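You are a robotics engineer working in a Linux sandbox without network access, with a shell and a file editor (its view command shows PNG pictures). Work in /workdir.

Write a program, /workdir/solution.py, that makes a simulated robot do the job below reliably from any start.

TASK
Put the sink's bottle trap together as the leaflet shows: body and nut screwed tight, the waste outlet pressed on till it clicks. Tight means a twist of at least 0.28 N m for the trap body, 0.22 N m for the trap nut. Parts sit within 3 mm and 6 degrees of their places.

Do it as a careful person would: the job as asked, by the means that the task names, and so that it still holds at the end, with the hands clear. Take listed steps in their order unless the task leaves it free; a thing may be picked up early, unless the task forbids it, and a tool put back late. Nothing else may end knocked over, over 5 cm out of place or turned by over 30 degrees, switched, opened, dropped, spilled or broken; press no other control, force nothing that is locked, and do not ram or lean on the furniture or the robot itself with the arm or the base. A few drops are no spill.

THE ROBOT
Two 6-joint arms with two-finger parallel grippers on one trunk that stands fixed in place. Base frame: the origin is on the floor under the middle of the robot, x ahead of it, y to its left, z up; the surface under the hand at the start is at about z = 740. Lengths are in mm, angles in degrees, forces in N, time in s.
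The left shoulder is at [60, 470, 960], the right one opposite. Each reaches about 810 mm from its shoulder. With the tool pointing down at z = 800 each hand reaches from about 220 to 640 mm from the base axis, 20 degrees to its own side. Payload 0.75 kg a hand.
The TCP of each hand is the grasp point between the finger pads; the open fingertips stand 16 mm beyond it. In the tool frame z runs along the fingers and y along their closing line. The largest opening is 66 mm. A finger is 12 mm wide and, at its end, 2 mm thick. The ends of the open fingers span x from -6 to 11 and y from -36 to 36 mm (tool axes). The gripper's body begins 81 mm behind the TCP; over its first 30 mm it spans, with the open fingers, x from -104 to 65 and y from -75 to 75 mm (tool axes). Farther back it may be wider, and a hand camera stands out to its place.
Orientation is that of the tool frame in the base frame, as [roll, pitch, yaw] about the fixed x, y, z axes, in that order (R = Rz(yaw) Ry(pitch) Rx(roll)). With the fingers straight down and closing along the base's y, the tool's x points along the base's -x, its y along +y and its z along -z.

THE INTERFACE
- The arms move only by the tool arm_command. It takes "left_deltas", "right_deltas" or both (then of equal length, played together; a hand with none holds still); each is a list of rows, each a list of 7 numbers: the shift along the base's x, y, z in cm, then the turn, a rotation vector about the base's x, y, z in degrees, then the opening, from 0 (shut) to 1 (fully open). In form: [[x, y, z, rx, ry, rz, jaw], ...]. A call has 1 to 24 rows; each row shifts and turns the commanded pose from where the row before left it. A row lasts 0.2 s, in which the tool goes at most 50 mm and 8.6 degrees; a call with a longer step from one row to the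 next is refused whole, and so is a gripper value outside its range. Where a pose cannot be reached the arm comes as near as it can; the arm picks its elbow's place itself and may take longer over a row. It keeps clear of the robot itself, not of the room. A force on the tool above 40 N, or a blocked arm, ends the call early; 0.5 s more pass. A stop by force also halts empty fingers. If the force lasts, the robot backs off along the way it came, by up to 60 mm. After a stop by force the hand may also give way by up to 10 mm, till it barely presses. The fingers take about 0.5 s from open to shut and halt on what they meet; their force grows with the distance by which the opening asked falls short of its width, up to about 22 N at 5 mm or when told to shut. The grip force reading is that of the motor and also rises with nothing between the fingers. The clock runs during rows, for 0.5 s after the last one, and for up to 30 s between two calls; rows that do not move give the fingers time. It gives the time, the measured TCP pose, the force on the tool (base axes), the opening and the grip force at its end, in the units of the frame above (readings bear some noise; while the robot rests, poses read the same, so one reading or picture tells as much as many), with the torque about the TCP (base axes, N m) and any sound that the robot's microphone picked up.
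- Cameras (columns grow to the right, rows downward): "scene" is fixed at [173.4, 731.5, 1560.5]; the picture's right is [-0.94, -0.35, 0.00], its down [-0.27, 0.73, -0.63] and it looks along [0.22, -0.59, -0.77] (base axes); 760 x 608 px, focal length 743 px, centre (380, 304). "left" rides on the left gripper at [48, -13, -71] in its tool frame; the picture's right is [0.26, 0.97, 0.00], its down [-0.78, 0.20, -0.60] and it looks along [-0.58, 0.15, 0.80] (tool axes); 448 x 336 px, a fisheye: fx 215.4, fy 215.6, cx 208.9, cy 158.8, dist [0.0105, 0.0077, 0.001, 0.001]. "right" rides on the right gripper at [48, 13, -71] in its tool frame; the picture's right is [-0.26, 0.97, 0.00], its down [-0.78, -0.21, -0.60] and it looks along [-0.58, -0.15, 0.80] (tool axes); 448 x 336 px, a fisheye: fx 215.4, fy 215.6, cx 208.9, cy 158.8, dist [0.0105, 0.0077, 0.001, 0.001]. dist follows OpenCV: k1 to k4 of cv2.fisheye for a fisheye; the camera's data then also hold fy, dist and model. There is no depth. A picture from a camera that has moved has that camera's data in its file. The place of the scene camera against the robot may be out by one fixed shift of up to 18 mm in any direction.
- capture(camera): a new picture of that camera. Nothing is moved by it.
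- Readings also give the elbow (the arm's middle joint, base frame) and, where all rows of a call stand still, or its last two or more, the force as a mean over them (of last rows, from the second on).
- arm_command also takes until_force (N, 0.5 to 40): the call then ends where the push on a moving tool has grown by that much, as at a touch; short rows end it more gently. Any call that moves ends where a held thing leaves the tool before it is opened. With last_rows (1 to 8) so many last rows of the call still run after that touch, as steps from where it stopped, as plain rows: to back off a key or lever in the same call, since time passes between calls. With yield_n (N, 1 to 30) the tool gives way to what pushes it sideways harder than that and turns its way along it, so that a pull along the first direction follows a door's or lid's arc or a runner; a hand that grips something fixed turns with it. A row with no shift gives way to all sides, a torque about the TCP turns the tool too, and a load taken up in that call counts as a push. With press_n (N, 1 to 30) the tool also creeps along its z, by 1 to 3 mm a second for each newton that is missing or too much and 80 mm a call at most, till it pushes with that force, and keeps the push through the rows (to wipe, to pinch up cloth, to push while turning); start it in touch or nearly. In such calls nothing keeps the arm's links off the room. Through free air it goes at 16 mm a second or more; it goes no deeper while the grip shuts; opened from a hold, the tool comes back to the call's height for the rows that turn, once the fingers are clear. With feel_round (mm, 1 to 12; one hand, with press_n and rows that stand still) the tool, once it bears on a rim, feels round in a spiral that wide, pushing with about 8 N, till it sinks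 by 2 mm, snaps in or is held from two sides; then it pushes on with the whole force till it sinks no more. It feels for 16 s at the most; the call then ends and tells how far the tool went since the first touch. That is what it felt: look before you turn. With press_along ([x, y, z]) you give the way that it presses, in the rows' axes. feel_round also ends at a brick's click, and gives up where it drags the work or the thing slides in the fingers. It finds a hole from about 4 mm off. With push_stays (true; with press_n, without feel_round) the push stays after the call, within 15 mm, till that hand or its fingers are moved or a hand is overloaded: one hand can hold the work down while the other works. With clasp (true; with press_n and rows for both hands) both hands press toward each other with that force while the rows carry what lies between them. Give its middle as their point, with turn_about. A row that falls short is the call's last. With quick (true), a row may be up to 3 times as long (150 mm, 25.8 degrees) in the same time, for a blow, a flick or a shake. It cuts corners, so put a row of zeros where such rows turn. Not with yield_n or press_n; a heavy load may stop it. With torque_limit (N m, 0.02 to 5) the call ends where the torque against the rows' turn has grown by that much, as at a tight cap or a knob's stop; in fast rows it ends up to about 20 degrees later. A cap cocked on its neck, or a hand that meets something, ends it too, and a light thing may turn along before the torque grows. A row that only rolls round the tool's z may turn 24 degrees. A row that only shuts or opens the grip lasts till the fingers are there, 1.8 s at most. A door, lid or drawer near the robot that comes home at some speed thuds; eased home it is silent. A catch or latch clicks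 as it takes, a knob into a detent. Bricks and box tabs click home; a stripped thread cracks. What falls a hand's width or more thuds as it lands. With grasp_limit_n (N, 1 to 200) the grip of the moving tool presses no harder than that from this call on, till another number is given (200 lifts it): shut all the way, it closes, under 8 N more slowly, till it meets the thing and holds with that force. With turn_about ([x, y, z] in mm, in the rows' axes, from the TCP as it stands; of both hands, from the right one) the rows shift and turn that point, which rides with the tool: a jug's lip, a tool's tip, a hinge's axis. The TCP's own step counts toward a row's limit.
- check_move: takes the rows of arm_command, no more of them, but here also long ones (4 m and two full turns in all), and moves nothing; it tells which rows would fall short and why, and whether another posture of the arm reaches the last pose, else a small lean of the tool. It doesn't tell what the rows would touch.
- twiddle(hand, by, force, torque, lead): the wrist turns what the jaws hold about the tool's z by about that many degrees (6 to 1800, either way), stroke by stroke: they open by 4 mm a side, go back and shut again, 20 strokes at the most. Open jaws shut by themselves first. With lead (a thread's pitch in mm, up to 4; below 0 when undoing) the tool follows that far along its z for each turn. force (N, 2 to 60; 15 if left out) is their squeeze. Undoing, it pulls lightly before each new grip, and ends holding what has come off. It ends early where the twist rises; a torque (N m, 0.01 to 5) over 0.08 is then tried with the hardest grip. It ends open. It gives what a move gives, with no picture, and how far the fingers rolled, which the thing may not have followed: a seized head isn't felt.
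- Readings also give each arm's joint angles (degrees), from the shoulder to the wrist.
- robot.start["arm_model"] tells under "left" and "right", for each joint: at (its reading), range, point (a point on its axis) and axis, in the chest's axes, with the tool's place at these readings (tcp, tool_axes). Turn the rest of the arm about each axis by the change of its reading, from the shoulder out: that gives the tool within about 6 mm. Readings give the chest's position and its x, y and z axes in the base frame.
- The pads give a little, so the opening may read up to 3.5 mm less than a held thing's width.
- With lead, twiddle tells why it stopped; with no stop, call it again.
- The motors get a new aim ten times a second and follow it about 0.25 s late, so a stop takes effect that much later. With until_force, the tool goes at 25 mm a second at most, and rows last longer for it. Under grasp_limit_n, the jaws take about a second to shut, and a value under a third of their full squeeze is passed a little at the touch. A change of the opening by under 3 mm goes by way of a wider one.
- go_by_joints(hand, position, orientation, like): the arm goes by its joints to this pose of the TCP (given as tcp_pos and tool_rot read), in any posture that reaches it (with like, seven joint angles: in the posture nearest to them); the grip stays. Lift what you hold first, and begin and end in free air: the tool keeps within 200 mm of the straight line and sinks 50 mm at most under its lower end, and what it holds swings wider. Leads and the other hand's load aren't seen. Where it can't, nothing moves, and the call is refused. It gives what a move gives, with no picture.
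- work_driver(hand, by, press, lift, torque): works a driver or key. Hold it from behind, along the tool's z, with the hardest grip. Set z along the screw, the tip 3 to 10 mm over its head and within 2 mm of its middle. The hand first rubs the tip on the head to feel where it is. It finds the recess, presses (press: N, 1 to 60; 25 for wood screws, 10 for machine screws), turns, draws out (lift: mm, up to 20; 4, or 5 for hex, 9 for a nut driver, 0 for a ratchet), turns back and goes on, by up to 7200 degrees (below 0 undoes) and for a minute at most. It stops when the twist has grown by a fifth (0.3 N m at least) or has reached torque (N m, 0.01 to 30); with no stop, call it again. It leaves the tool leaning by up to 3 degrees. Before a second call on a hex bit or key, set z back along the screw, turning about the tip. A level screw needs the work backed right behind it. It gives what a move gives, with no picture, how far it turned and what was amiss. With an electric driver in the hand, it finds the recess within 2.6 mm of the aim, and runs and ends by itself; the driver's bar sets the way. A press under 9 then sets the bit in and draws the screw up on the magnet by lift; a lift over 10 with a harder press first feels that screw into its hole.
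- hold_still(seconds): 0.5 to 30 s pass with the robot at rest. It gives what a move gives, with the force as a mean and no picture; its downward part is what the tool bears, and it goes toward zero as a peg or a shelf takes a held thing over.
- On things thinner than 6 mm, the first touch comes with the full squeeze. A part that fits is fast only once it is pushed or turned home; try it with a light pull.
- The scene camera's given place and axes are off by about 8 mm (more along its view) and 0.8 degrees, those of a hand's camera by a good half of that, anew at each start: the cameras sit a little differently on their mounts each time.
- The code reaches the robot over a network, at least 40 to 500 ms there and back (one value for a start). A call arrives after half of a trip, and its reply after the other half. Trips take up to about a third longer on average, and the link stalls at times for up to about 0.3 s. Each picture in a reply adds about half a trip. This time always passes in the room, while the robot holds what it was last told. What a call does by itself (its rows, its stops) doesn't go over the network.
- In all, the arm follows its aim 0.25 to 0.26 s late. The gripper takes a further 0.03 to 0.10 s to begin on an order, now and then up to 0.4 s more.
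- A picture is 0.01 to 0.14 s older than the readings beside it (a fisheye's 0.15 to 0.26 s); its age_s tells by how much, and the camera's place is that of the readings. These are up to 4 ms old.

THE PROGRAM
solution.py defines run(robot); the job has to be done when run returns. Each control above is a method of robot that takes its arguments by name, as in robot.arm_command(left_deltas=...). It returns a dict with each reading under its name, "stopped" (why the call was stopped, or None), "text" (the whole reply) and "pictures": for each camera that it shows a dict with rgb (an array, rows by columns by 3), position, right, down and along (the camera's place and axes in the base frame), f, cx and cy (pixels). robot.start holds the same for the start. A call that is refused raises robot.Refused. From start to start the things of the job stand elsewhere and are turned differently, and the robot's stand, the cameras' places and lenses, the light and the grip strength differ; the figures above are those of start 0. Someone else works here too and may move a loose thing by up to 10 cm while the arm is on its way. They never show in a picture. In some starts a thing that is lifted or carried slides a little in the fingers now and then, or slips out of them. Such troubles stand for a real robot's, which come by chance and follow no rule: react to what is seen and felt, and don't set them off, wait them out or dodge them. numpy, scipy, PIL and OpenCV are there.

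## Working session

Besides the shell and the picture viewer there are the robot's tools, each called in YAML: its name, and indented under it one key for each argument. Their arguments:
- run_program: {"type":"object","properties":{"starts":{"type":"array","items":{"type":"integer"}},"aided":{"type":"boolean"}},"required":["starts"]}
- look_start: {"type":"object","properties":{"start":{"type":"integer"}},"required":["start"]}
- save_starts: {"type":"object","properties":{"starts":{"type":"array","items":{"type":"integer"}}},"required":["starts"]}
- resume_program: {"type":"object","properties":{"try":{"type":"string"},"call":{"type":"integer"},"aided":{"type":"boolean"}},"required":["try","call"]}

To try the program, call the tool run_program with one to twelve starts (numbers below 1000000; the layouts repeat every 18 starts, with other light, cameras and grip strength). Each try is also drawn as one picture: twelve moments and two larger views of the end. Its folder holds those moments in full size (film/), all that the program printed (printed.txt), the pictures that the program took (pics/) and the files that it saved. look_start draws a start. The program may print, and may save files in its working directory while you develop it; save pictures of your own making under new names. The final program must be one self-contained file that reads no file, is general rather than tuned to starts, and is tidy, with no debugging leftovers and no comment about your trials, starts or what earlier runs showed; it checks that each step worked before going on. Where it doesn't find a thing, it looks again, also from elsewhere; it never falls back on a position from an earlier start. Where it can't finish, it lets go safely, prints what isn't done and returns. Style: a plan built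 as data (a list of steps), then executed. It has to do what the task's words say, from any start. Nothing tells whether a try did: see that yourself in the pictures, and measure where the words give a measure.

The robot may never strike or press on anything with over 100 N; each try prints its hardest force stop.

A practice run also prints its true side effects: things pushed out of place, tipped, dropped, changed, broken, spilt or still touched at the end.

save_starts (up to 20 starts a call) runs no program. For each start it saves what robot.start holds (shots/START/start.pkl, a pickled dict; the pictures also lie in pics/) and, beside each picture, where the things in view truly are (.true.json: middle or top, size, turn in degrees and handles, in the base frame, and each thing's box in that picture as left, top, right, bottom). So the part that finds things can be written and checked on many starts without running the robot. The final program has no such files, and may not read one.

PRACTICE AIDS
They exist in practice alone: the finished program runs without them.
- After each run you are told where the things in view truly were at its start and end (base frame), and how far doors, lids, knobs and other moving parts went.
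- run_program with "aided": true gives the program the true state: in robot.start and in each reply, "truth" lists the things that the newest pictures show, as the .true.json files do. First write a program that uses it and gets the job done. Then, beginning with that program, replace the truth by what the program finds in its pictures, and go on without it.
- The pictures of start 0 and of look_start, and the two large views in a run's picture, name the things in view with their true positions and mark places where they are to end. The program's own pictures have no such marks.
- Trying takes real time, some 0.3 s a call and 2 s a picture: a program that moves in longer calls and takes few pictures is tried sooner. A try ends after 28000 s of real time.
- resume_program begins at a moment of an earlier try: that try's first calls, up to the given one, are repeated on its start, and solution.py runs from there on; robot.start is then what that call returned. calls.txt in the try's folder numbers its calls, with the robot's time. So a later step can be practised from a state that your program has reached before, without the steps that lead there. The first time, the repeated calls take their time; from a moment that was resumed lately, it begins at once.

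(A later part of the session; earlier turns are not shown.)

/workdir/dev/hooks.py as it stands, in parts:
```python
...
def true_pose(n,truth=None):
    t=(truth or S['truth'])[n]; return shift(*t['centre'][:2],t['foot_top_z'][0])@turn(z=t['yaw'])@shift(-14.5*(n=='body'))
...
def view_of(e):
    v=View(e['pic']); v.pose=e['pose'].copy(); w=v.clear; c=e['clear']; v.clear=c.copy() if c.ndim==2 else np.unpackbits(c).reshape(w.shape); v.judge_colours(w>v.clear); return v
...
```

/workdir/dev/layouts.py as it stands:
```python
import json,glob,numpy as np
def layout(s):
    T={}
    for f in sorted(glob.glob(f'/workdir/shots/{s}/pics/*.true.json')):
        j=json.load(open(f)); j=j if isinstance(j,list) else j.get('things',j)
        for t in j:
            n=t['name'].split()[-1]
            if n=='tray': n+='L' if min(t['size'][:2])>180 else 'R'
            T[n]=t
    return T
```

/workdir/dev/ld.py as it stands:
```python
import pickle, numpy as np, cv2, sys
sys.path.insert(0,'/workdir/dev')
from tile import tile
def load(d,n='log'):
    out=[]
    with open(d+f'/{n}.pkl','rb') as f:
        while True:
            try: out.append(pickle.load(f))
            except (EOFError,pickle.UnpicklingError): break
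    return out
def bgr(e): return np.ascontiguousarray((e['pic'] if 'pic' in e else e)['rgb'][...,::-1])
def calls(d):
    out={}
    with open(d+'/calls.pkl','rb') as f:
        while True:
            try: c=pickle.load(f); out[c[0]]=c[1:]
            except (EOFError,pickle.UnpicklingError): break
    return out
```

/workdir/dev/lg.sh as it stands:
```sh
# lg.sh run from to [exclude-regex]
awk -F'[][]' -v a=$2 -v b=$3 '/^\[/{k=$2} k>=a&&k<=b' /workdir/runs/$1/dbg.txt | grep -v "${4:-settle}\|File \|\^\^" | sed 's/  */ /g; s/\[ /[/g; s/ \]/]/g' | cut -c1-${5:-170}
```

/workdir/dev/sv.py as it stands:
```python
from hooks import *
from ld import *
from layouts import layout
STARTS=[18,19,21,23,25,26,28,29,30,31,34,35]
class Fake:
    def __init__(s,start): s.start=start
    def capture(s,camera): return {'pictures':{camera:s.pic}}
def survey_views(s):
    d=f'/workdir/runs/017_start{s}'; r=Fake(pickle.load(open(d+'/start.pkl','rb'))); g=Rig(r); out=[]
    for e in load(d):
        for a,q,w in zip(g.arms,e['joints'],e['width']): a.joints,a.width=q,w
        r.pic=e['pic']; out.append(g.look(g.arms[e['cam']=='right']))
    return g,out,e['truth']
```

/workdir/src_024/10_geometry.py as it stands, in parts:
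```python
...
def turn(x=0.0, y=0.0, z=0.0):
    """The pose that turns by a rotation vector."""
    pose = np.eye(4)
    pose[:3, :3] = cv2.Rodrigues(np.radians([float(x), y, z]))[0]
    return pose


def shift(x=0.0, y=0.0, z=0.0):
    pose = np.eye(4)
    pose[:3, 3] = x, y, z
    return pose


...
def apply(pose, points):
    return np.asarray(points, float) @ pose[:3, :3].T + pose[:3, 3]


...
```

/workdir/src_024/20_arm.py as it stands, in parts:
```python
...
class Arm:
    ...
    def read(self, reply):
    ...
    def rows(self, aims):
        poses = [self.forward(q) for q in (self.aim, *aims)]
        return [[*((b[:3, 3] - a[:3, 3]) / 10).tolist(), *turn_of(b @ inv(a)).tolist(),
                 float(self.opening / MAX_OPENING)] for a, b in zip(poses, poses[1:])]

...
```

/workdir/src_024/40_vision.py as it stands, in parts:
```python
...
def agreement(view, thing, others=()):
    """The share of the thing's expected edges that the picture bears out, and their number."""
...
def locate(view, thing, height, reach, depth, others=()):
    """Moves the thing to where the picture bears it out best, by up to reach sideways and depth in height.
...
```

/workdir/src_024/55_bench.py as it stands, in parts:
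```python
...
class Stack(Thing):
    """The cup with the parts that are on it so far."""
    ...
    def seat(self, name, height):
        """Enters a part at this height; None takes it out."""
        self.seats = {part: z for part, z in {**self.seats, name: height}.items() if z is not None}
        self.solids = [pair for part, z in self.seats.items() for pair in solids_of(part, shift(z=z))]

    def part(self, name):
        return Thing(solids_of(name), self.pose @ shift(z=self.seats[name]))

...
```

```bash
cd /workdir && for d in runs/024_start*; do grep -h -B2 "AGAIN" $d/dbg.txt | grep -v "^--" | grep "entered\|AGAIN" | paste - - | sed "s/^/${d##*start} /; s/  */ /g"; done | head -60; echo; grep -h "sits" runs/024_start*/dbg.txt | awk '{print $3,$4,$5,$6}' | sed 's/\[.*//' | sort | head -110 | tr '\n' ';'
```

```text
109 [270] entered [ 0.5 -1.1 138.5] rim 140 F [0.4 0. 3. ]	[271] AGAIN [ -0.6 -0.5 133.4] F [-0.6 -0.6 2.2]
111 [442] entered [ 1.2 1.3 138. ] rim 140 F [-1.7 -2.4 2. ]	[443] AGAIN [ 2.2 2.9 137.9] F [1.6 1.8 5.1]
111 [453] entered [ 0.1 -1.1 138.5] rim 140 F [-1.4 -0.7 1.2]	[454] AGAIN [ -2.6 -4.4 131. ] F [-4.7 -5.6 -1. ]
111 [538] entered [ 1.2 2. 172.1] rim 175 F [1. 0. 2.5]	[539] AGAIN [ 0.2 0.7 166.2] F [-3. -3.1 0.5]
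116 [453] entered [ -0.1 0.4 194.6] rim 196 F [-1.6 -1.9 5.5]	[454] AGAIN [ 0.2 1. 192.4] F [-0.5 -3.1 6.2]
117 [266] entered [ 2. 1.3 139. ] rim 140 F [-2.7 -4.9 0.5]	[267] AGAIN [ 2.5 1.8 138.9] F [-4.8 -6.3 2.6]
117 [361] entered [ 1.1 0.2 171.6] rim 175 F [-1.9 -2.6 0.4]	[362] AGAIN [ 1.1 -0.1 168.6] F [-4. -7. -0.4]
120 [299] entered [ 2.3 1.6 139.8] rim 140 F [-2. -3.5 7.2]	[300] AGAIN [ 2.6 1.9 139.7] F [-2.9 -3.2 10.9]
120 [309] entered [ 0.3 2.7 139.2] rim 140 F [-2.5 -3.1 7.9]	[310] AGAIN [ 0.9 3.9 139.4] F [-1.9 -2.6 10.2]
120 [317] entered [ 1.4 1.5 139.4] rim 140 F [-0.5 -0.7 7.4]	[318] AGAIN [ 1.7 2.3 138.3] F [-2.2 -2.6 9.2]
120 [340] entered [ 1.5 0.3 138.1] rim 140 F [-1.7 -3.7 5. ]	[341] AGAIN [ 2.9 2.1 138.4] F [-2.7 -4.1 7. ]
120 [347] entered [ 0.9 2.5 139.2] rim 140 F [-3.2 -4. 5. ]	[348] AGAIN [ 1.7 3.9 139.4] F [-1.7 -2.4 7. ]
120 [390] entered [ 1.4 1.4 139.8] rim 140 F [-3.2 -2.8 10.6]	[391] AGAIN [ 2. 2.1 139.9] F [-3.7 -3.1 12.3]
120 [405] entered [ 3.5 1.8 139.4] rim 140 F [-2.6 -2.8 4.9]	[406] AGAIN [ 4.8 3. 139.3] F [-2.5 -2.2 6.9]
120 [453] entered [ 2.2 0.8 195.1] rim 196 F [-0.8 -0.6 0.6]	[454] AGAIN [ 1.5 1.1 192. ] F [-0.4 -0.5 1.4]
123 [95] entered [ 0. -1.2 64.3] rim 66 F [-1.5 1.7 4.7]	[96] AGAIN [-0.2 -0.7 63.8] F [-4.2 5. 5.4]
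133 [91] entered [ 0.3 -1.3 64.8] rim 66 F [-0.3 1.3 4.7]	[92] AGAIN [-1.9 2. 53.6] F [-3.4 6.2 0.4]
133 [324] entered [ 1.3 -1.8 194.4] rim 196 F [-1.5 1.5 3.5]	[325] AGAIN [ 0.3 -0.3 186. ] F [-2.6 3.1 0.1]
137 [287] entered [ 2.5 3.2 139.7] rim 140 F [1. 0.9 9.2]	[288] AGAIN [ 1.7 2.4 139.5] F [-1.4 -2.9 8.2]
137 [299] entered [ 2.7 2.9 140. ] rim 140 F [-1.2 -0.8 5.4]	[300] AGAIN [ 2.8 2.6 140. ] F [-2.3 -1.8 6.5]
137 [313] entered [ 1.6 2.2 139.9] rim 140 F [-2.6 -3.9 3.3]	[314] AGAIN [ 2. 2.7 139.9] F [-3.5 -4.8 7. ]
137 [327] entered [ -0.7 -0.5 136.8] rim 140 F [-1.2 -1.6 1. ]	[328] AGAIN [ -1.1 -1.4 133.6] F [-0.9 -1.9 1. ]
137 [384] entered [ 0.4 0.1 193.1] rim 196 F [-5.1 6.8 0.1]	[385] AGAIN [ 0.8 -0.4 191.9] F [ 0.2 -2.1 2.4]
137 [623] entered [ 1.8 0.6 219.3] rim 222 F [-1.3 -1.8 0.1]	[624] AGAIN [ 1.1 0.5 216.2] F [-2.3 -1.1 0.5]

nut 0.41/60 0.40/59 0.60/64;nut 0.54/66 nut ;nut 0.64/69 nut ;nut 0.66/57 0.54/59 0.48/67;nut 0.66/76 nut ;nut 0.72/77 nut ;nut 0.77/72 nut ;nut 0.78/64 nut ;nut 0.82/66 nut ;nut 0.82/67 nut ;outlet 0.73/302 outlet ;outlet 0.74/304 outlet ;outlet 0.74/304 outlet ;outlet 0.75/298 outlet ;outlet 0.76/298 outlet ;outlet 0.76/304 outlet ;outlet 0.77/304 outlet ;outlet 0.77/307 outlet ;outlet 0.78/298 outlet ;outlet 0.78/300 outlet ;outlet 0.79/298 outlet ;outlet 0.79/322 outlet ;pipe 0.79/140 pipe ;pipe 0.80/148 pipe ;pipe 0.86/116 pipe ;pipe 0.86/138 pipe ;pipe 0.89/116 pipe ;pipe 0.89/138 pipe ;pipe 0.90/117 pipe ;pipe 0.92/114 pipe ;pipe 0.92/117 pipe ;pipe 0.92/124 pipe ;pipe 0.93/121 pipe ;pipe 0.94/112 pipe ;seal 0.82/133 seal ;seal 0.83/128 seal ;seal 0.83/129 seal ;seal 0.86/132 seal ;seal 0.86/133 seal ;seal 0.86/133 seal ;seal 0.87/134 seal ;seal 0.88/128 seal ;seal 0.90/131 seal ;seal 0.91/130 seal ;seal 0.91/130 seal ;seal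 0.91/131 seal ;sieve 0.44/76 sieve ;sieve 0.48/73 sieve ;sieve 0.50/72 sieve ;sieve 0.51/74 sieve ;sieve 0.52/75 sieve ;sieve 0.53/71 sieve ;sieve 0.53/76 0.42/76 0.58/72;sieve 0.58/75 sieve ;sieve 0.59/74 sieve ;sieve 0.60/67 sieve ;sieve 0.60/73 sieve ;sieve 0.62/75 sieve ;sieve 0.67/75 sieve ;washer 0.72/67 washer ;washer 0.72/82 washer ;washer 0.76/76 washer ;washer 0.79/78 washer ;washer 0.80/83 washer ;washer 0.86/74 washer ;washer 0.87/69 washer ;washer 0.87/71 washer ;washer 0.88/83 washer ;washer 0.89/72 washer ;washer 0.92/69 washer ;washer 0.93/67 washer ;
```

```bash
cd /workdir && cat dev/main.py; cat src/55_bench.py | head -70
```

```text
from hooks import *
import traceback
sol.print=lambda *a:None
def main(robot,state=None,last=99,first=None,prep=None):
    robot=Spy(robot)
    if state:
        job,s=pickle.load(open(f'/workdir/runs/{state[0]}/state_{state[1]}.pkl','rb')); S.update(s); job.rig.robot=robot; first=S['step'] if first is None else first
    else: job=Fitter(robot); pickle.dump(robot.start,open('start.pkl','wb'))
    try:
        if prep: prep(job)
        if state and str(state[1])[0]=='c': sol.clear_hands(job)
        for k,step in list(enumerate(PLAN))[first:last]:
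            S['step']=k; say(f'=== {k} {step.title} t={S["t"]:.0f} cpu={time.process_time():.0f}'); save(job,k)
            if not sol.carry_out(job,step): say('GAVE UP'); print('gave up at',k); return
        sol.clear_hands(job)
    except Exception: say('CRASH',traceback.format_exc()[-700:]); print('crashed'); return
    say(f'=== END t={S["t"]:.0f} cpu={time.process_time():.0f}')
# ---------------------------------------------------------------- what stands on the table

TRAYS = ((250, 190), (250, 170))
LEAFLET_HEIGHT, LEAFLET_SLOPE = 270.0, 2.8
ROBOT_FRONT = np.array(list(product((60, 115, 168), range(-560, 561, 20), (790, 815, 838))))
SEARCH_ORDER = ("seal", "nut", "cup", "pipe", "body", "washer", "outlet", "sieve")


def disc(size):
    return cv2.getStructuringElement(cv2.MORPH_ELLIPSE, (int(size / CELL) | 1,) * 2)


def cell_of(point):
    return tuple(np.clip(np.round((point[:2] - FLOOR[0, 0, :2]) / CELL).astype(int), 0, np.subtract(FLOOR.shape[:2], 1)))


def ground_shares(views):
    """For each cell of the floor, the shares of the pictures that show it as wood and as tray."""
    warmth = np.array([from_above(view, view.warmth, TRAY_RIM / 2) for view in views])
    shown = np.maximum(np.isfinite(warmth).sum(0), 1)
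    return (warmth > WOOD).sum(0) / shown, (warmth < BLUE).sum(0) / shown


def find_tray(blue):
    """The corners (column, row) of the tray-sized rectangle that is most blue inside and least so outside."""
    found = []
    for size, angle in product(TRAYS, range(0, 180, 2)):
        pattern = np.zeros((151, 151), np.float32)
        for border, value in ((24, -1), (0, 1), (-24, 0.1)):
            box = cv2.boxPoints(((75, 75), tuple(np.add(size, border) / CELL), angle))
            cv2.fillConvexPoly(pattern, np.int32(np.round(box)), value)
        _, score, _, middle = cv2.minMaxLoc(cv2.filter2D(np.float32(blue), -1, pattern, borderType=cv2.BORDER_CONSTANT))
        found.append((score / pattern.clip(0).sum(), (middle, tuple(np.divide(size, CELL)), angle)))
    return cv2.boxPoints(max(found)[1])


def find_spout(views, thing, others=()):
    """Turns the thing about its axis till its spout is where the pictures show it."""
    spout = Thing([pair for pair in thing.solids if pair[0] is SHAPES["body"][1]], thing.pose)
    rest = Thing([pair for pair in thing.solids if pair[0] is not SHAPES["body"][1]], thing.pose)

    def score(pose):
        spout.pose = pose
        seen = [agreement(view, spout, [rest, *others]) for view in views]
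        return sum((share - 0.25) * np.sqrt(count) for share, count in seen)

    thing.pose = max((thing.pose @ turn(z=angle) for angle in range(0, 360, 4)), key=score)


class Stack(Thing):
    """The cup with the parts that are on it so far."""

    def __init__(self, pose):
        super().__init__([], pose)
        self.seats, self.fastened = {}, {"cup"}
        self.astray = self.in_the_way = False
        self.seat("cup", 0.0)

    def seat(self, name, height):
        """Enters a part at this height; None takes it out."""
        self.seats = {part: z for part, z in {**self.seats, name: height}.items() if z is not None}
        self.solids = [pair for part, z in self.seats.items() for pair in solids_of(part, shift(z=z))]

    def part(self, name):
        return Thing(solids_of(name), self.pose @ shift(z=self.seats[name]))

    @property
    def top(self):
        return max(z + SHAPES[part][0].height for part, z in self.seats.items())
```

```bash
cd /workdir && for s in 120 137 111 117; do echo "## $s"; awk '/=== 5/,/=== 6/' runs/024_start$s/dbg.txt | grep "hover\|entered\|grasp \|TROUBLE" | cut -c1-110; done | head -70; cat dev/t14.py | head -30
```

```text
## 120
[271]   grasp pipe right tilt 16 heading 36 pipe [ 555. -107.] z740 yaw172 t0
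[298]   hover [  0.8   0.9 143.7]
[299]   entered [  2.3   1.6 139.8] rim 140 F [-2.  -3.5  7.2]
[308]   hover [  0.3   0.8 144.2]
[309]   entered [  0.3   2.7 139.2] rim 140 F [-2.5 -3.1  7.9]
[316]   hover [  0.9   0.7 144.2]
[317]   entered [  1.4   1.5 139.4] rim 140 F [-0.5 -0.7  7.4]
[339]   hover [ -0.5  -1.9 144.3]
[340]   entered [  1.5   0.3 138.1] rim 140 F [-1.7 -3.7  5. ]
[346]   hover [  0.3   0.5 144.3]
[347]   entered [  0.9   2.5 139.2] rim 140 F [-3.2 -4.   5. ]
[349] TROUBLE the pipe doesn't go on
[365]   grasp pipe right tilt 16 heading 36 pipe [ 557. -108.] z740 yaw172 t0
[389]   hover [  0.6   0.4 144.2]
[390]   entered [  1.4   1.4 139.8] rim 140 F [-3.2 -2.8 10.6]
[404]   hover [  0.6   1.  144.9]
[405]   entered [  3.5   1.8 139.4] rim 140 F [-2.6 -2.8  4.9]
[413]   hover [  0.8   0.1 143.5]
[414]   entered [ -3.1  -2.9 132.1] rim 140 F [-0.1 -0.8  0.9]
## 137
[260]   grasp pipe right tilt 0 heading 63 pipe [451. -58.] z744 yaw131 t0
[286]   hover [ -0.1  -1.  144.9]
[287]   entered [  2.5   3.2 139.7] rim 140 F [1.  0.9 9.2]
[298]   hover [  1.2   0.8 144.9]
[299]   entered [  2.7   2.9 140. ] rim 140 F [-1.2 -0.8  5.4]
[312]   hover [  0.5   0.7 144.4]
[313]   entered [  1.6   2.2 139.9] rim 140 F [-2.6 -3.9  3.3]
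[326]   hover [  0.9   0.4 145.4]
[327]   entered [ -0.7  -0.5 136.8] rim 140 F [-1.2 -1.6  1. ]
## 111
[413]   grasp pipe right tilt 0 heading 22 pipe [ 427. -183.] z740 yaw120 t0
[441]   hover [  0.9   0.5 143.3]
[442]   entered [  1.2   1.3 138. ] rim 140 F [-1.7 -2.4  2. ]
[452]   hover [  0.6   0.7 143.1]
[453]   entered [  0.1  -1.1 138.5] rim 140 F [-1.4 -0.7  1.2]
## 117
[233]   grasp pipe right tilt 24 heading 35 pipe [612. -89.] z740 yaw-156 t0
[265]   hover [  0.3   0.3 142.9]
[266]   entered [  2.    1.3 139. ] rim 140 F [-2.7 -4.9  0.5]
[284]   hover [  0.2   0.6 143.6]
[285]   entered [ -1.7  -3.  130.2] rim 140 F [-2.5 -3.4  0.1]
from sv import *
import glob,re
np.set_printoptions(precision=2); rows=[]
for run in sys.argv[1:]:
  for d in sorted(glob.glob(f'/workdir/runs/{run}_start*')):
    M={m['call']:m for m in load(d,'moves')}; L=open(d+'/dbg.txt').read().split('\n'); name=''
    vec=lambda l,i=1:np.array(re.findall(r'\[([^\]]*)\]',l)[i].split(),float)
    for i,l in enumerate(L):
        w=l.split()
        if len(w)>2 and w[1]=='shut': name=w[2]
        if len(w)>2 and w[1]=='entered' and 'hover' in L[i-1]:
            k=int(w[0][1:-1]); m=M[k]; h,e=vec(L[i-1]),vec(l); rim=float(w[w.index('rim')+1])
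            miss='AGAIN' in L[i+1] and vec(L[i+1])[2]>rim-3.5
            rows.append((name,miss,norm(h[:2]),norm((e-h)[:2])))
            if miss or norm((e-h)[:2])>2.6: print(d[-3:],k,name[:4],'MISS' if miss else 'ok  ','h %.1f'%norm(h[:2]),'d %.1f'%norm((e-h)[:2]),'dq',m['q']-m['q0'],'lag0',m['a0']-m['q0'],'q',m['q'][1:5].round())
for n in PARTS:
    A=np.array([r[1:] for r in rows if r[0]==n],float)
    if len(A): print(n,len(A),'miss',A[:,0].sum(),'hover',np.percentile(A[:,1],[50,90]),'drift',np.percentile(A[:,2],[50,90]))
```

```bash
cd /workdir && sh dev/lg.sh 024_start137 276 315 "xxx" 200 | head -70; cat dev/hooks.py | head -70; ls runs/024_start137 | head -20
```

```text
[277] settle 1 [-0.4 0.3 0.1 -0.1 -0.8 -0.2]
[278] load change [-0. 0. 0.] [0. 0. -0.] q 0.74 121 w 30.7
[278] stack moved [-0.2 -0. 0.] err [1.4 0.9 0.3] tilt [-0. -0.3] q 0.86/122 0.86/132 0.81/136 rel [0.8 1.5 144.2] [1. 2. 143.]
[286] settle 7 [0.4 -0.3 0.1 1.1 2.3 -0.4]
[286] hover [-0.1 -1. 144.9]
[287] entered [2.5 3.2 139.7] rim 140 F [1. 0.9 9.2]
[288] AGAIN [1.7 2.4 139.5] F [-1.4 -2.9 8.2]
[291] load change [0. -0.1 0.] [-0. -0. -0.] q 0.75 123 w 30.7
[291] stack moved [0.2 0.2 -0.1] err [1.6 0.1 0.2] tilt [-0.1 -0.3] q 0.82/135 rel [0.5 2.1 152.6] [0. 1. 152.]
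[297] settle 5 [-0. 0. 0.2 0.2 -0.1 -0.7]
[298] load change [0.1 -0.1 -0.] [-0.1 -0.1 0.1] q 0.76 121 w 30.7
[298] stack moved [-0.5 -0. -0.2] err [1.6 -0.2 -0.] tilt [-0.2 -0.5] q 0.81/134 0.79/137 rel [1.2 0.8 144.9] [1. 1. 144.]
[298] settle 0 [-0.1 -0. 0.2 -0.6 -0.1 -0.9]
[298] hover [1.2 0.8 144.9]
[299] entered [2.7 2.9 140.] rim 140 F [-1.2 -0.8 5.4]
[300] AGAIN [2.8 2.6 140.] F [-2.3 -1.8 6.5]
[303] load change [0. 0.5 0.] [0.4 0. -0.3] q 0.77 122 w 30.7
[303] stack moved [0.5 0. 0.1] err [1.5 0.2 0.1] tilt [-0. -0.3] q 0.81/134 rel [0.2 0.5 153.8] [0. 0. 153.]
[308] settle 4 [0. 0.3 0.1 -0.3 0. 1.2]
[309] load change [-0. -0.3 -0.] [-0.3 -0. 0.2] q 0.78 119 w 30.7
[309] stack moved [-0.2 0. -0.] err [1.9 -0.1 0.1] tilt [-0.2 -0.5] q 0.81/134 0.79/136 rel [1.2 1. 142.6] [1. 1. 142.]
[312] settle 3 [-0.1 -0. 0.1 0.1 -0.1 -0.4]
[312] hover [0.5 0.7 144.4]
[313] entered [1.6 2.2 139.9] rim 140 F [-2.6 -3.9 3.3]
[314] AGAIN [2. 2.7 139.9] F [-3.5 -4.8 7.]
import os; os.environ['OPENBLAS_NUM_THREADS']='1'
import sys, pickle, time; sys.path[:0]=['/workdir/build','/workdir/dev']
import sol; from sol import *
cv2.setNumThreads(1); np.set_printoptions(suppress=True,linewidth=200,precision=1,legacy="1.25")
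S=dict(calls=0,truth={},pics=0,t=0,n=0); LIVE=dict(on=False,pic=None)
def say(*a):
    if not LIVE['on']: return LIVE.get('quiet') or print(*a)
    with open('dbg.txt','a') as f: print(f"[{S['calls']}]",*a,file=f)
SKIP=('left_','right_','chest','left joints','right joints','text','truth','pictures','time_s','taken','stops so far','stopped in')
class Spy:
    def __init__(s,r):
        s._r=r; s.start=r.start; s.Refused=r.Refused; s._note(r.start); LIVE['on']=True
    def _note(s,r):
        for t in r.get('truth',[]):
            k=t['name'].split()[-1]+('' if 'tray' not in t['name'] else 'L' if min(t['size'][:2])>180 else 'R'); S['truth'][k]=dict(t,call=S['calls'])
    def __getattr__(s,n):
        if n.startswith('__'): raise AttributeError(n)
        def f(**kw):
            r=getattr(s._r,n)(**kw); S['calls']+=1; s._note(r); S['t']=r.get('time_s',S['t'])
            x={k:v for k,v in r.items() if not k.startswith(SKIP) and v}
            if n=='check_move':
                if 'every row is in reach' not in r['text']: say('  CHECK',r['text'][:200].replace('\n',' '))
            elif x: say('  REPLY',n,x)
            if n=='capture': LIVE['pic']=r['pictures'][kw['camera']]
            with open('calls.pkl','ab') as fh: pickle.dump((S['calls'],n,kw,{k:v for k,v in r.items() if k!='pictures'}),fh)
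            return r
        return f
def keep(rig,v):
    if not LIVE['on']: return
    with open('log.pkl','ab') as f: pickle.dump(dict(pic=LIVE['pic'],pose=v.pose,clear=np.packbits(v.clear),cam=v.arm.side,call=S['calls'],truth=dict(S['truth']),joints=[a.joints for a in rig.arms],width=[a.width for a in rig.arms],tool=v.arm.pose,grip=v.arm.grip,load=v.arm.load),f)
def save(job,name):
    r=job.rig.robot; job.rig.robot=None; pickle.dump((job,dict(S)),open(f'state_{name}.pkl','wb')); job.rig.robot=r
def draw(view,things,others=(),scale=3,size=None,center=None):
    im=cv2.resize(np.ascontiguousarray(np.clip(view.image[...,2::-1],0,255).astype(np.uint8)),None,fx=scale,fy=scale,interpolation=cv2.INTER_CUBIC); al=[]
    for th,c in zip(things,[(0,255,0),(255,0,255),(0,255,255),(255,255,0)]*4):
        uv=view.edges(th,[*things,*others],3).pixels; al.append(uv)
        for u in np.round((uv+.5)*scale-1).astype(int): im[max(u[1],0):u[1]+2,max(u[0],0):u[0]+2]=c
    if size:
        al=np.vstack(al+[np.zeros((0,2))]); c=view.pixels(center) if center is not None else (al.min(0)+al.max(0))/2 if len(al) else view.centre
        im=cv2.getRectSubPix(im,(size,size),tuple(np.round(c*scale)+.5))
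    return np.ascontiguousarray(im[::-1,::-1])
def pic(tag,view,things,k=0):
    if LIVE['on']:
        im=draw(view,things,scale=2,size=400); cv2.putText(im,f"{S['calls']} {tag}",(4,16),0,.55,(0,255,255),2); cv2.imwrite(f"v{S['calls']-k:04d}.jpg",im)
def tr(*ns):
    return ' | '.join(f"{n} {np.array(t['centre'][:2])} z{t['foot_top_z'][0]:.0f} yaw{t['yaw']:.0f} t{t['tilt']}"+'(old)'*(t.get('call',0)<S['calls']) for n in ns if (t:=S['truth'].get(n)))
def true_pose(n,truth=None):
    t=(truth or S['truth'])[n]; return shift(*t['centre'][:2],t['foot_top_z'][0])@turn(z=t['yaw'])@shift(-14.5*(n=='body'))
def err(n,p):
    if n not in S['truth'] or p is None: return ''
    T=true_pose(n); return f"err {p-T[:3,3]}" if p.ndim==1 else f"err {p[:3,3]-T[:3,3]} tilt {swing(UP,p[:3,2])[:2]}"+(f" yaw {wrap(bearing(p[:,0])-bearing(T[:,0])):.0f}" if n=='body' else '')
def view_of(e):
    v=View(e['pic']); v.pose=e['pose'].copy(); w=v.clear; c=e['clear']; v.clear=c.copy() if c.ndim==2 else np.unpackbits(c).reshape(w.shape); v.judge_colours(w>v.clear); return v
def moves(a,q0,aims,a0):
    with open('moves.pkl','ab') as f: pickle.dump(dict(call=S['calls'],side=a.side,by=sys._getframe(2).f_code.co_name,a0=a0,q0=q0,aims=np.array(aims),q=a.joints,sag=a.sag.copy(),F=a.force,load=a.load is not None),f)
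def rel(job,arm):
    n=next((n for n,t in job.bench.parts.items() if t is arm.load),None)
    return true_pose(n)[:3,3]-true_pose('cup')[:3,3] if n in S['truth'] and 'cup' in S['truth'] else ''
for _k in 'rel moves say keep save pic tr err S true_pose'.split(): setattr(sol,_k,globals()[_k])
calls.pkl
calls.txt
dbg.txt
film
film.png
log.pkl
moves.pkl
pics
printed.txt
solution.py
start.pkl
state_0.pkl
state_1.pkl
state_10.pkl
state_2.pkl
state_3.pkl
state_4.pkl
state_5.pkl
state_6.pkl
state_7.pkl
```

```bash
cd /workdir/dev && python3 t14.py 024 2>&1 | cut -c1-200 | head -50
```

```text
111 90 seal ok   h 0.7 d 5.6 dq [-0.01  0.83  0.62 -0.07  0.09 -0.16] lag0 [-0.31 -0.49 -0.54 -0.09 -0.01 -0.07] q [54. 51.  5. 60.]
111 442 pipe MISS h 1.0 d 0.9 dq [ 0.02  0.66 -0.14 -0.01 -0.19  0.23] lag0 [ 0.04 -0.91 -0.64  0.09  0.09  0.15] q [36. 53. -1. 90.]
112 90 seal ok   h 1.8 d 3.6 dq [-0.05  1.43  0.09  0.06 -0.18 -0.07] lag0 [-0.36 -0.51 -0.8   0.16 -0.15 -0.17] q [51. 58. -0. 74.]
112 256 pipe ok   h 1.0 d 4.1 dq [-0.03  0.86  0.7  -0.05 -0.17  0.04] lag0 [-0.3   0.1  -1.51  0.11  0.61 -0.1 ] q [37. 55. -0. 81.]
116 141 seal ok   h 1.6 d 4.7 dq [-0.    1.33 -0.03 -0.03  0.37 -0.07] lag0 [ 0.15 -0.37 -0.65  0.12  0.34 -0.23] q [31. 94. -3. 59.]
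116 492 nut ok   h 0.4 d 3.0 dq [-0.03  1.61  0.01 -0.    0.46  0.02] lag0 [-0.33 -0.55 -0.61  0.13  0.45  0.03] q [16. 93. -2. 64.]
117 266 pipe MISS h 0.4 d 2.0 dq [-0.05  0.48 -0.1  -0.1  -0.41  0.01] lag0 [-0.34 -1.12 -0.42 -0.14 -0.63  0.12] q [39. 53.  1. 62.]
117 285 pipe ok   h 0.6 d 4.1 dq [ 0.04  0.81  0.72 -0.13 -0.15 -0.1 ] lag0 [ 0.16 -1.33  0.27 -0.02 -0.52 -0.2 ] q [38. 55.  1. 61.]
120 97 seal ok   h 0.5 d 3.0 dq [ 0.03  1.06  0.2   0.15 -0.21 -0.03] lag0 [ 0.32 -1.01 -0.47 -0.05 -0.66  0.09] q [63. 39. -4. 51.]
120 299 pipe MISS h 1.2 d 1.7 dq [ 0.03  0.55  0.07 -0.19 -0.55 -0.23] lag0 [ 0.16 -0.74 -0.23  0.11  0.06  0.02] q [  4. 103.   0.  54.]
120 309 pipe MISS h 0.9 d 1.9 dq [ 0.13  0.65  0.15  0.08 -0.67  0.07] lag0 [ 0.12 -0.65 -0.12  0.31  0.01  0.09] q [  4. 104.  -0.  54.]
120 317 pipe MISS h 1.1 d 0.9 dq [ 0.02  0.65  0.08 -0.01 -0.46  0.03] lag0 [-0.06 -0.54 -0.35  0.24  0.26  0.19] q [  4. 104.  -1.  54.]
120 340 pipe MISS h 2.0 d 3.0 dq [ 0.22  1.19 -0.37 -0.43 -0.41  0.44] lag0 [ 0.26 -0.76 -0.91  0.02 -0.07  0.26] q [  5. 102.  -1.  57.]
120 347 pipe MISS h 0.6 d 2.1 dq [ 0.    1.03 -0.45  0.19 -0.08 -0.05] lag0 [ 0.04 -0.66 -1.16  0.42  0.45 -0.08] q [ 7. 98. -1. 61.]
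120 390 pipe MISS h 0.7 d 1.3 dq [-0.01  0.33  0.51  0.03 -1.04  0.  ] lag0 [-0.61 -0.79  0.24  0.51 -0.34 -0.44] q [  5. 103.  -1.  54.]
120 405 pipe MISS h 1.2 d 3.0 dq [-0.02  0.92 -0.1  -0.35 -0.62 -0.09] lag0 [-0.54 -0.9  -0.85  0.01 -0.08 -0.44] q [  5. 103.  -1.  54.]
120 414 pipe ok   h 0.8 d 4.9 dq [ 0.11  1.33  0.19  0.02  0.38 -0.08] lag0 [-0.08 -0.78 -0.27  0.53  0.49 -0.61] q [  5. 103.  -1.  55.]
123 95 seal MISS h 0.6 d 0.9 dq [ 0.05  0.63 -0.19  0.1  -0.24  0.01] lag0 [ 0.28 -0.7  -0.81  0.23  0.14 -0.03] q [50. 58. -2. 71.]
123 116 seal ok   h 3.4 d 4.8 dq [ 0.03  1.39  0.71  0.32 -0.8   0.04] lag0 [ 0.21 -1.04  0.12  0.17 -0.51  0.02] q [50. 59. -2. 70.]
123 619 outl ok   h 2.4 d 2.9 dq [-0.04  1.47  0.54 -0.06 -0.04 -0.03] lag0 [-0.27 -1.   -0.11 -0.02 -0.38 -0.07] q [36. 54.  0. 82.]
123 673 siev ok   h 0.5 d 2.6 dq [-0.    0.98  0.27 -0.08 -0.82 -0.07] lag0 [ 0.16 -0.7  -0.73 -0.08 -0.37 -0.08] q [38. 44. -1. 90.]
131 85 seal ok   h 1.9 d 3.7 dq [ 0.04  1.47 -0.06 -0.02  0.02  0.07] lag0 [ 0.24 -0.46 -0.74 -0.02 -0.05  0.23] q [44. 69. -0. 70.]
137 94 seal ok   h 0.7 d 4.9 dq [-0.04  0.82  0.47  0.04  0.08 -0.14] lag0 [-0.26 -0.8  -0.39 -0.03  0.13 -0.03] q [54. 55.  5. 50.]
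137 287 pipe MISS h 1.0 d 4.9 dq [ 0.01  0.63  0.    0.09 -1.16  0.01] lag0 [ 0.27 -0.76 -0.52 -0.04 -0.53  0.22] q [24. 74. -0. 81.]
137 299 pipe MISS h 1.4 d 2.6 dq [-0.03  0.63 -0.07  0.07 -0.62 -0.06] lag0 [-0.18 -0.7  -0.82 -0.12 -0.13  0.02] q [24. 73. -0. 81.]
137 313 pipe MISS h 0.9 d 1.9 dq [ 0.05  0.56 -0.02 -0.1  -0.5   0.14] lag0 [ 0.22 -0.46 -1.18 -0.21 -0.03  0.05] q [24. 74. -1. 81.]
140 96 seal ok   h 1.0 d 5.4 dq [-0.02  1.25  0.05  0.06  0.43  0.05] lag0 [-0.34 -0.94 -0.18  0.16  0.28 -0.08] q [42. 75. -2. 66.]
seal 13 miss 1.0 hover [1.24 1.86] drift [3.58 5.31]
body 12 miss 0.0 hover [1.35 1.75] drift [0.97 2.1 ]
pipe 24 miss 12.0 hover [0.99 1.5 ] drift [1.86 4.07]
washer 12 miss 0.0 hover [0.5  0.76] drift [0.72 2.06]
nut 12 miss 0.0 hover [0.51 0.78] drift [1.22 2.47]
outlet 12 miss 0.0 hover [0.41 2.26] drift [0.84 2.29]
sieve 12 miss 0.0 hover [0.57 2.08] drift [1.52 2.13]
```

```bash
cd /workdir/dev && cat > t15.py <<'E'
from sv import *
import glob,re
np.set_printoptions(precision=2); rows=[]
for run in sys.argv[1:]:
  for d in sorted(glob.glob(f'/workdir/runs/{run}_start*')):
    M={m['call']:m for m in load(d,'moves')}; L=open(d+'/dbg.txt').read().split('\n'); name=''
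    vec=lambda l,i=1:np.array(re.findall(r'\[([^\]]*)\]',l)[i].split(),float)
    for i,l in enumerate(L):
        w=l.split()
        if len(w)>2 and w[1]=='shut': name=w[2]
        if len(w)>2 and w[1]=='entered' and 'hover' in L[i-1] and name=='pipe':
            k=int(w[0][1:-1]); m=M[k]; h,e=vec(L[i-1]),vec(l); rim=float(w[w.index('rim')+1])
            miss='AGAIN' in L[i+1] and vec(L[i+1])[2]>rim-3.5
            a=m['q'][0]*(1 if m['side']=='right' else -1); R=turn(z=-a)
            hh,ee=apply(R,h),apply(R,e)
            rows.append((hh[0]-.15*(hh[2]-140),f"{d[-12:]} {m['side'][0]} {'MISS' if miss else 'ok  '} r {hh[0]-.15*(hh[2]-140):5.1f} t {hh[1]:5.1f} -> {ee[0]:5.1f} {ee[1]:5.1f} {ee[2]:.1f} tilt {180-m['q'][[1,2,4]].sum():.0f} dq {(m['q']-m['q0'])[[1,2,4]]} lag {(m['a0']-m['q0'])[[2,4]]}"))
for r in sorted(rows): print(r[1])
E
python3 t15.py 020 024 | head -50
```

```text
024_start120 r MISS r  -2.4 t  -0.9 ->   1.2  -0.9 138.1 tilt 16 dq [ 1.19 -0.37 -0.41] lag [-0.91 -0.07]
020_start117 r ok   r  -2.0 t  -1.1 ->  -3.5  -1.1 134.8 tilt 26 dq [-0.02  0.31 -0.09] lag [-0.93  0.17]
024_start137 r MISS r  -1.6 t  -0.5 ->   4.1   0.0 139.7 tilt 1 dq [ 0.63  0.   -1.16] lag [-0.52 -0.53]
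024_start131 r ok   r  -0.9 t  -0.5 ->  -1.7  -0.6 135.8 tilt 18 dq [-0.05  0.15 -0.08] lag [-0.61  0.3 ]
020_start117 r MISS r  -0.5 t   0.4 ->   2.1   1.1 140.3 tilt 26 dq [ 0.46  0.11 -0.66] lag [-0.6  -0.51]
024_start110 r ok   r  -0.3 t  -0.6 ->  -1.7   0.3 128.6 tilt 32 dq [ 1.47  0.18 -0.11] lag [-0.97 -0.2 ]
020_start110 r MISS r  -0.2 t   0.4 ->   2.5  -0.1 143.6 tilt 35 dq [ 0.1  -0.02 -0.48] lag [-0.37 -0.2 ]
020_start121 r MISS r  -0.2 t   0.3 ->   3.4  -1.5 139.0 tilt 25 dq [ 0.25  0.17 -0.93] lag [-0.08 -1.04]
020_start116 r ok   r  -0.1 t  -0.6 ->   1.0  -0.4 137.4 tilt -1 dq [ 0.78 -0.08 -0.24] lag [-0.34 -0.77]
024_start116 r ok   r  -0.1 t  -0.4 ->   1.8   0.6 135.5 tilt -1 dq [ 1.1   0.03 -0.6 ] lag [-0.42 -0.23]
024_start120 r MISS r  -0.1 t   0.1 ->   2.5   0.9 139.2 tilt 13 dq [ 1.03 -0.45 -0.08] lag [-1.16  0.45]
024_start117 r MISS r  -0.0 t  -0.1 ->   2.2  -1.0 139.0 tilt 26 dq [ 0.48 -0.1  -0.41] lag [-0.42 -0.63]
024_start123 r ok   r  -0.0 t  -0.1 ->  -0.6   0.0 134.5 tilt 29 dq [ 0.46  0.45 -0.36] lag [-0.86 -0.04]
020_start123 r ok   r   0.0 t  -0.0 ->   1.4  -0.6 133.1 tilt 30 dq [ 1.13  0.07 -0.54] lag [-0.24 -0.82]
024_start137 r ok   r   0.1 t  -0.5 ->  -0.8   0.2 136.8 tilt -0 dq [ 1.06 -0.03  0.07] lag [-1.38  0.61]
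024_start120 r MISS r   0.1 t  -0.2 ->   2.0  -0.1 139.8 tilt 18 dq [ 0.33  0.51 -1.04] lag [ 0.24 -0.34]
024_start120 r ok   r   0.1 t  -0.5 ->  -4.2   0.5 132.1 tilt 16 dq [1.33 0.19 0.38] lag [-0.27  0.49]
024_start117 r ok   r   0.1 t   0.1 ->  -3.4  -0.1 130.2 tilt 25 dq [ 0.81  0.72 -0.15] lag [ 0.27 -0.52]
020_start114 l ok   r   0.1 t   0.5 ->  -3.3  -0.7 129.6 tilt 13 dq [1.12 0.48 0.  ] lag [ 0.2  -0.51]
024_start133 l ok   r   0.1 t  -0.4 ->   0.2  -0.6 130.9 tilt 6 dq [ 1.36  0.25 -0.48] lag [-0.89 -0.39]
024_start120 r MISS r   0.2 t   0.3 ->   2.2   1.5 139.2 tilt 18 dq [ 0.65  0.15 -0.67] lag [-0.12  0.01]
020_start110 r MISS r   0.2 t   0.5 ->   3.0   0.8 143.3 tilt 34 dq [ 0.07  0.13 -0.66] lag [-0.77  0.01]
024_start137 r MISS r   0.2 t   0.0 ->   2.7   0.1 139.9 tilt 1 dq [ 0.56 -0.02 -0.5 ] lag [-1.18 -0.03]
020_start110 r MISS r   0.3 t  -0.0 ->   1.0   1.3 143.3 tilt 33 dq [ 0.24 -0.47  0.36] lag [-1.54  0.71]
020_start121 r ok   r   0.4 t  -0.4 ->  -3.3   0.2 130.3 tilt 24 dq [0.94 0.36 0.24] lag [-0.76 -0.05]
020_start120 r ok   r   0.4 t   0.1 ->  -2.1   0.5 134.5 tilt 16 dq [1.04 0.24 0.03] lag [ 0.16 -0.36]
024_start120 r MISS r   0.4 t   0.2 ->   3.6  -1.5 139.4 tilt 18 dq [ 0.92 -0.1  -0.62] lag [-0.85 -0.08]
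024_start111 r MISS r   0.5 t  -0.4 ->   1.8  -0.1 138.0 tilt 1 dq [ 0.66 -0.14 -0.19] lag [-0.64  0.09]
024_start111 r ok   r   0.5 t  -0.0 ->  -0.8  -0.8 138.5 tilt 0 dq [ 0.16  0.61 -0.3 ] lag [-0.8   0.61]
020_start124 l ok   r   0.5 t  -0.5 ->  -0.4  -0.2 134.8 tilt 14 dq [ 1.24  0.16 -0.31] lag [ 0.2  -0.84]
020_start110 r ok   r   0.5 t   0.1 ->   1.5  -0.0 136.6 tilt 32 dq [ 0.57  0.05 -0.38] lag [-1.76  0.15]
020_start109 l ok   r   0.5 t  -0.1 ->  -0.9   0.0 136.6 tilt -2 dq [0.78 0.07 0.09] lag [-0.85  0.18]
024_start120 r MISS r   0.5 t  -0.2 ->   2.1  -0.1 139.4 tilt 18 dq [ 0.65  0.08 -0.46] lag [-0.35  0.26]
020_start117 r MISS r   0.5 t   0.1 ->   0.1   0.3 139.0 tilt 27 dq [ 0.29  0.34 -0.21] lag [-0.42 -0.28]
024_start112 r ok   r   0.6 t  -0.1 ->  -3.0  -0.6 130.6 tilt 7 dq [ 0.86  0.7  -0.17] lag [-1.51  0.61]
024_start137 r MISS r   0.6 t  -0.5 ->   3.9  -0.3 140.0 tilt 1 dq [ 0.63 -0.07 -0.62] lag [-0.82 -0.13]
024_start120 r MISS r   0.6 t  -0.0 ->   2.7  -0.7 139.8 tilt 18 dq [ 0.55  0.07 -0.55] lag [-0.23  0.06]
024_start140 l ok   r   0.7 t   1.4 ->  -0.0   1.0 134.5 tilt -0 dq [ 0.69  0.6  -0.53] lag [-0.11 -0.36]
020_start118 r ok   r   0.7 t  -0.1 ->   1.3  -0.8 134.0 tilt -1 dq [ 1.21 -0.02 -0.3 ] lag [-0.32 -0.69]
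024_start109 l ok   r   0.8 t  -0.0 ->   1.1  -0.6 138.5 tilt -1 dq [ 0.65  0.03 -0.17] lag [-0.73 -0.19]
020_start118 r MISS r   1.5 t  -0.3 ->   3.5   0.8 140.0 tilt -0 dq [ 0.75 -0.44  0.05] lag [-0.57 -0.14]
```

```bash
cd /workdir/dev && cat > t16.py <<'E'
from sv import *
import glob,re
np.set_printoptions(precision=2); rows=[]
for run in sys.argv[1:]:
  for d in sorted(glob.glob(f'/workdir/runs/{run}_start*')):
    M=load(d,'moves')
    for a,m,b in zip(M,M[1:],M[2:]):
        if m['by']=='sink' and m['load'] and m['q'][1]-m['q0'][1]>0.5 and m['F'][2]<1.5:
            rows.append((a['by']=='follow',*(m['a0']-m['q0']),*(m['q']-m['q0']),*m['sag'],180-m['q'][[1,2,4]].sum()))
A=np.array(rows); print(len(A))
for f in (1,0):
  B=A[A[:,0]==f]; print('after follow' if f else 'after settle',len(B))
  for j in (0,2,3,4):
    x,y=B[:,1+j],B[:,7+j]; p=np.polyfit(x,y,1); print(j,'lag',np.percentile(x,[10,50,90]),'dq %.2f sd %.2f'%(y.mean(),y.std()),'fit',p,'res %.2f'%np.std(y-np.polyval(p,x)),'zero at %.2f'%(-p[1]/p[0]))
  o=np.argsort(B[:,5]); print([(round(c[:,5].mean(),2),round(c[:,11].mean(),2),round(c[:,11].std(),2)) for c in np.array_split(B[o],6)])
  o=np.argsort(B[:,3]); print([(round(c[:,3].mean(),2),round(c[:,9].mean(),2),round(c[:,9].std(),2)) for c in np.array_split(B[o],6)])
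  print(np.corrcoef(B[:,9],B[:,11])[0,1])
E
python3 t16.py 020 024 | head -50
```

```text
238
after follow 102
0 lag [-0.44 -0.02  0.4 ] dq -0.01 sd 0.06 fit [ 0.13 -0.01] res 0.05 zero at 0.06
2 lag [-1.07 -0.26  0.51] dq 0.35 sd 0.32 fit [0.25 0.42] res 0.28 zero at -1.69
3 lag [-0.3  -0.02  0.27] dq -0.00 sd 0.17 fit [0.4  0.01] res 0.14 zero at -0.02
4 lag [-0.72 -0.25  0.38] dq -0.19 sd 0.28 fit [ 0.29 -0.12] res 0.25 zero at 0.41
[(-0.91, -0.32, 0.22), (-0.56, -0.29, 0.3), (-0.35, -0.27, 0.2), (-0.16, -0.25, 0.31), (0.08, -0.09, 0.24), (0.45, 0.07, 0.17)]
[(-1.2, 0.03, 0.25), (-0.7, 0.36, 0.26), (-0.37, 0.32, 0.29), (-0.08, 0.42, 0.26), (0.2, 0.43, 0.24), (0.6, 0.56, 0.35)]
-0.5750787664477516
after settle 136
0 lag [-0.36 -0.02  0.37] dq -0.00 sd 0.05 fit [ 0.09 -0.  ] res 0.04 zero at 0.02
2 lag [-1.5  -0.74  0.18] dq 0.02 sd 0.28 fit [0.11 0.1 ] res 0.27 zero at -0.91
3 lag [-0.34 -0.05  0.23] dq 0.00 sd 0.15 fit [0.17 0.01] res 0.15 zero at -0.07
4 lag [-0.76 -0.04  0.54] dq -0.02 sd 0.33 fit [ 0.27 -0.01] res 0.30 zero at 0.02
[(-0.83, -0.15, 0.32), (-0.45, -0.24, 0.28), (-0.14, -0.02, 0.29), (0.11, 0.06, 0.27), (0.32, 0.05, 0.26), (0.65, 0.16, 0.36)]
[(-1.65, -0.01, 0.31), (-1.15, -0.14, 0.25), (-0.84, 0.07, 0.18), (-0.54, 0.02, 0.28), (-0.22, 0.01, 0.23), (0.28, 0.2, 0.31)]
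-0.47389025286722103
```

```bash
cd /workdir/dev && cat sv.py | head -30; cat > t17.py <<'E'
from sv import *
import glob,re
np.set_printoptions(precision=2); rows={}
order=[('seal',52),('body',56),('pipe',96),('washer',140),('nut',129),('outlet',180),('sieve',200)]; rest=dict(order,nut=136.5,body=64.5,outlet=184)
def test(v,st,n,z):
    st.seat(n,None); a0,n0=agreement(v,st); st.seat(n,z); a1,n1=agreement(v,st); own=agreement(v,st.part(n),[st])[0]
    return own,a1-a0
for run in sys.argv[1:]:
  for d in sorted(glob.glob(f'/workdir/runs/{run}_start*')):
    E={e['call']:e for e in load(d,'log')}
    for l in open(d+'/dbg.txt'):
        w=l.split()
        if len(w)>2 and w[1]=='sits':
            e=E[int(w[0][1:-1])]; v=view_of(e); n=w[2]; i=[a for a,_ in order].index(n)
            def made(upto,last):
                st=Stack(shift(*true_pose('cup',e['truth'])[:3,3])@turn(z=e['truth']['body']['yaw']))
                for a,z in order[:upto+1]: st.seat(a,z)
                st.seat(order[upto][0],last); locate(v,st,st.top,6,2); return st
            z=136.5 if n=='nut' else order[i][1]
            rows.setdefault(n+'+',[]).append(test(v,made(i,z),n,z))
            if i<6: m=order[i+1][0]; rows.setdefault(m+'-',[]).append(test(v,made(i+1,rest[m]),m,rest[m]))
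for k in sorted(rows): A=np.array(rows[k]); print(k,np.percentile(A[:,0],[0,15,50,85,100]),np.percentile(A[:,1],[0,15,50,85,100]))
E
time python3 t17.py 024 | head -50
```

```text
from hooks import *
from ld import *
from layouts import layout
STARTS=[18,19,21,23,25,26,28,29,30,31,34,35]
class Fake:
    def __init__(s,start): s.start=start
    def capture(s,camera): return {'pictures':{camera:s.pic}}
def survey_views(s):
    d=f'/workdir/runs/017_start{s}'; r=Fake(pickle.load(open(d+'/start.pkl','rb'))); g=Rig(r); out=[]
    for e in load(d):
        for a,q,w in zip(g.arms,e['joints'],e['width']): a.joints,a.width=q,w
        r.pic=e['pic']; out.append(g.look(g.arms[e['cam']=='right']))
    return g,out,e['truth']
body- [0.09 0.18 0.27 0.33 0.43] [-0.32 -0.24 -0.06  0.05  0.08]
nut+ [0.54 0.65 0.71 0.75 0.82] [0.12 0.14 0.18 0.2  0.22]
nut- [0.18 0.24 0.3  0.38 0.42] [-0.17 -0.15 -0.11 -0.08 -0.04]
outlet+ [0.5  0.73 0.77 0.78 0.79] [0.15 0.2  0.25 0.31 0.32]
outlet- [0.27 0.28 0.29 0.32 0.34] [-0.29 -0.26 -0.13 -0.06 -0.02]
pipe+ [0.79 0.83 0.91 0.92 0.94] [0.12 0.17 0.19 0.26 0.31]
seal+ [0.57 0.82 0.86 0.89 0.91] [0.05 0.06 0.11 0.13 0.15]
sieve+ [0.44 0.48 0.54 0.61 0.67] [0.   0.01 0.04 0.06 0.08]
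sieve- [0.24 0.28 0.3  0.36 0.41] [-0.11 -0.1  -0.08 -0.06 -0.  ]
washer+ [0.74 0.77 0.84 0.9  0.93] [-0.01  0.01  0.03  0.06  0.08]
washer- [0.3  0.37 0.42 0.49 0.55] [-0.11 -0.1  -0.08 -0.06 -0.05]
real	0m32.469s
user	0m29.849s
sys	0m0.815s
```

```bash
cd /workdir && grep -h "REPLY" runs/02[034]_start*/dbg.txt | grep -v "heard': 'snap'}" | cut -c1-330 | sed 's/^\[[0-9]*\] *//' | sort | uniq -c | sort -rn | head -14; grep -n "TROUBLE" runs/024_start123/dbg.txt | cut -c1-250; grep -n "TROUBLE" runs/024_start112/dbg.txt | cut -c1-350
```

```text
     64 REPLY arm_command {'stops so far': '1, the hardest at 44 N'}
      1 REPLY arm_command {'stopped': 'stopped in row 9 (left hand): the held thing left the tool; the commanded pose is now the measured one', 'stopped in row 9 (left hand)': 'the held thing left the tool; the commanded pose is now the measured one'}
      1 REPLY arm_command {'stopped': 'stopped in row 5 (left hand): the held thing left the tool; the commanded pose is now the measured one'}
      1 REPLY arm_command {'stopped': 'stopped in row 4 (left hand): the held thing left the tool; the commanded pose is now the measured one'}
      1 REPLY arm_command {'stopped': 'stopped in row 24 (left hand): the held thing left the tool; the commanded pose is now the measured one', 'stopped in row 24 (left hand)': 'the held thing left the tool; the commanded pose is now the measured one'}
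      1 REPLY arm_command {'stopped': 'stopped in row 22 (right hand): the force on the tool passed its limit at 44 N (the readings are from after the stop); the commanded pose is now the measured one', 'stops so far': '1, the hardest at 44 N', 'stopped in row 22 (right hand)': 'the force on the tool passed its limit at 44 N (th
      1 REPLY arm_command {'stopped': 'stopped in row 2 (left hand): the held thing left the tool; the commanded pose is now the measured one'}
      1 REPLY arm_command {'stopped': 'stopped in row 11 (left hand): the held thing left the tool; the commanded pose is now the measured one', 'heard': 'thud'}
      1 REPLY arm_command {'stopped': 'stopped in row 10 (left hand): the held thing left the tool; the commanded pose is now the measured one'}
      1 REPLY arm_command {'stopped': 'stopped in row 1 (right hand): the held thing left the tool; the commanded pose is now the measured one', 'stopped in row 1 (right hand)': 'the held thing left the tool; the commanded pose is now the measured one'}
      1 REPLY arm_command {'right hand out of reach, approached as far as the arm can': 'row 4 (row 4: the arm is stretched; short by 5.0 mm and 0.0 degrees)', 'stops so far': '1, the hardest at 44 N'}
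      1 REPLY arm_command {'right hand out of reach, approached as far as the arm can': "row 6 (row 6: the arm would meet the robot's body; short by 8.0 mm and 0.0 degrees)"}
      1 REPLY arm_command {'left hand out of reach, approached as far as the arm can': "row 3 (row 3: the arm would meet the robot's body; short by 4.0 mm and 0.0 degrees)"}
      1 REPLY arm_command {'left hand out of reach, approached as far as the arm can': "row 3 (row 3: the arm would meet the robot's body; short by 3.0 mm and 0.0 degrees)"}
344:[529] TROUBLE the outlet is not in the fingers
346:[530] TROUBLE clearing the right arm stopped short: stopped in row 2 (left hand): the held thing left the tool; the commanded pose is now the measured one
365:[566] TROUBLE the left arm stopped short: stopped in row 5 (left hand): the held thing left the tool; the commanded pose is now the measured one
290:[422] TROUBLE the left arm stopped short: out of reach
```

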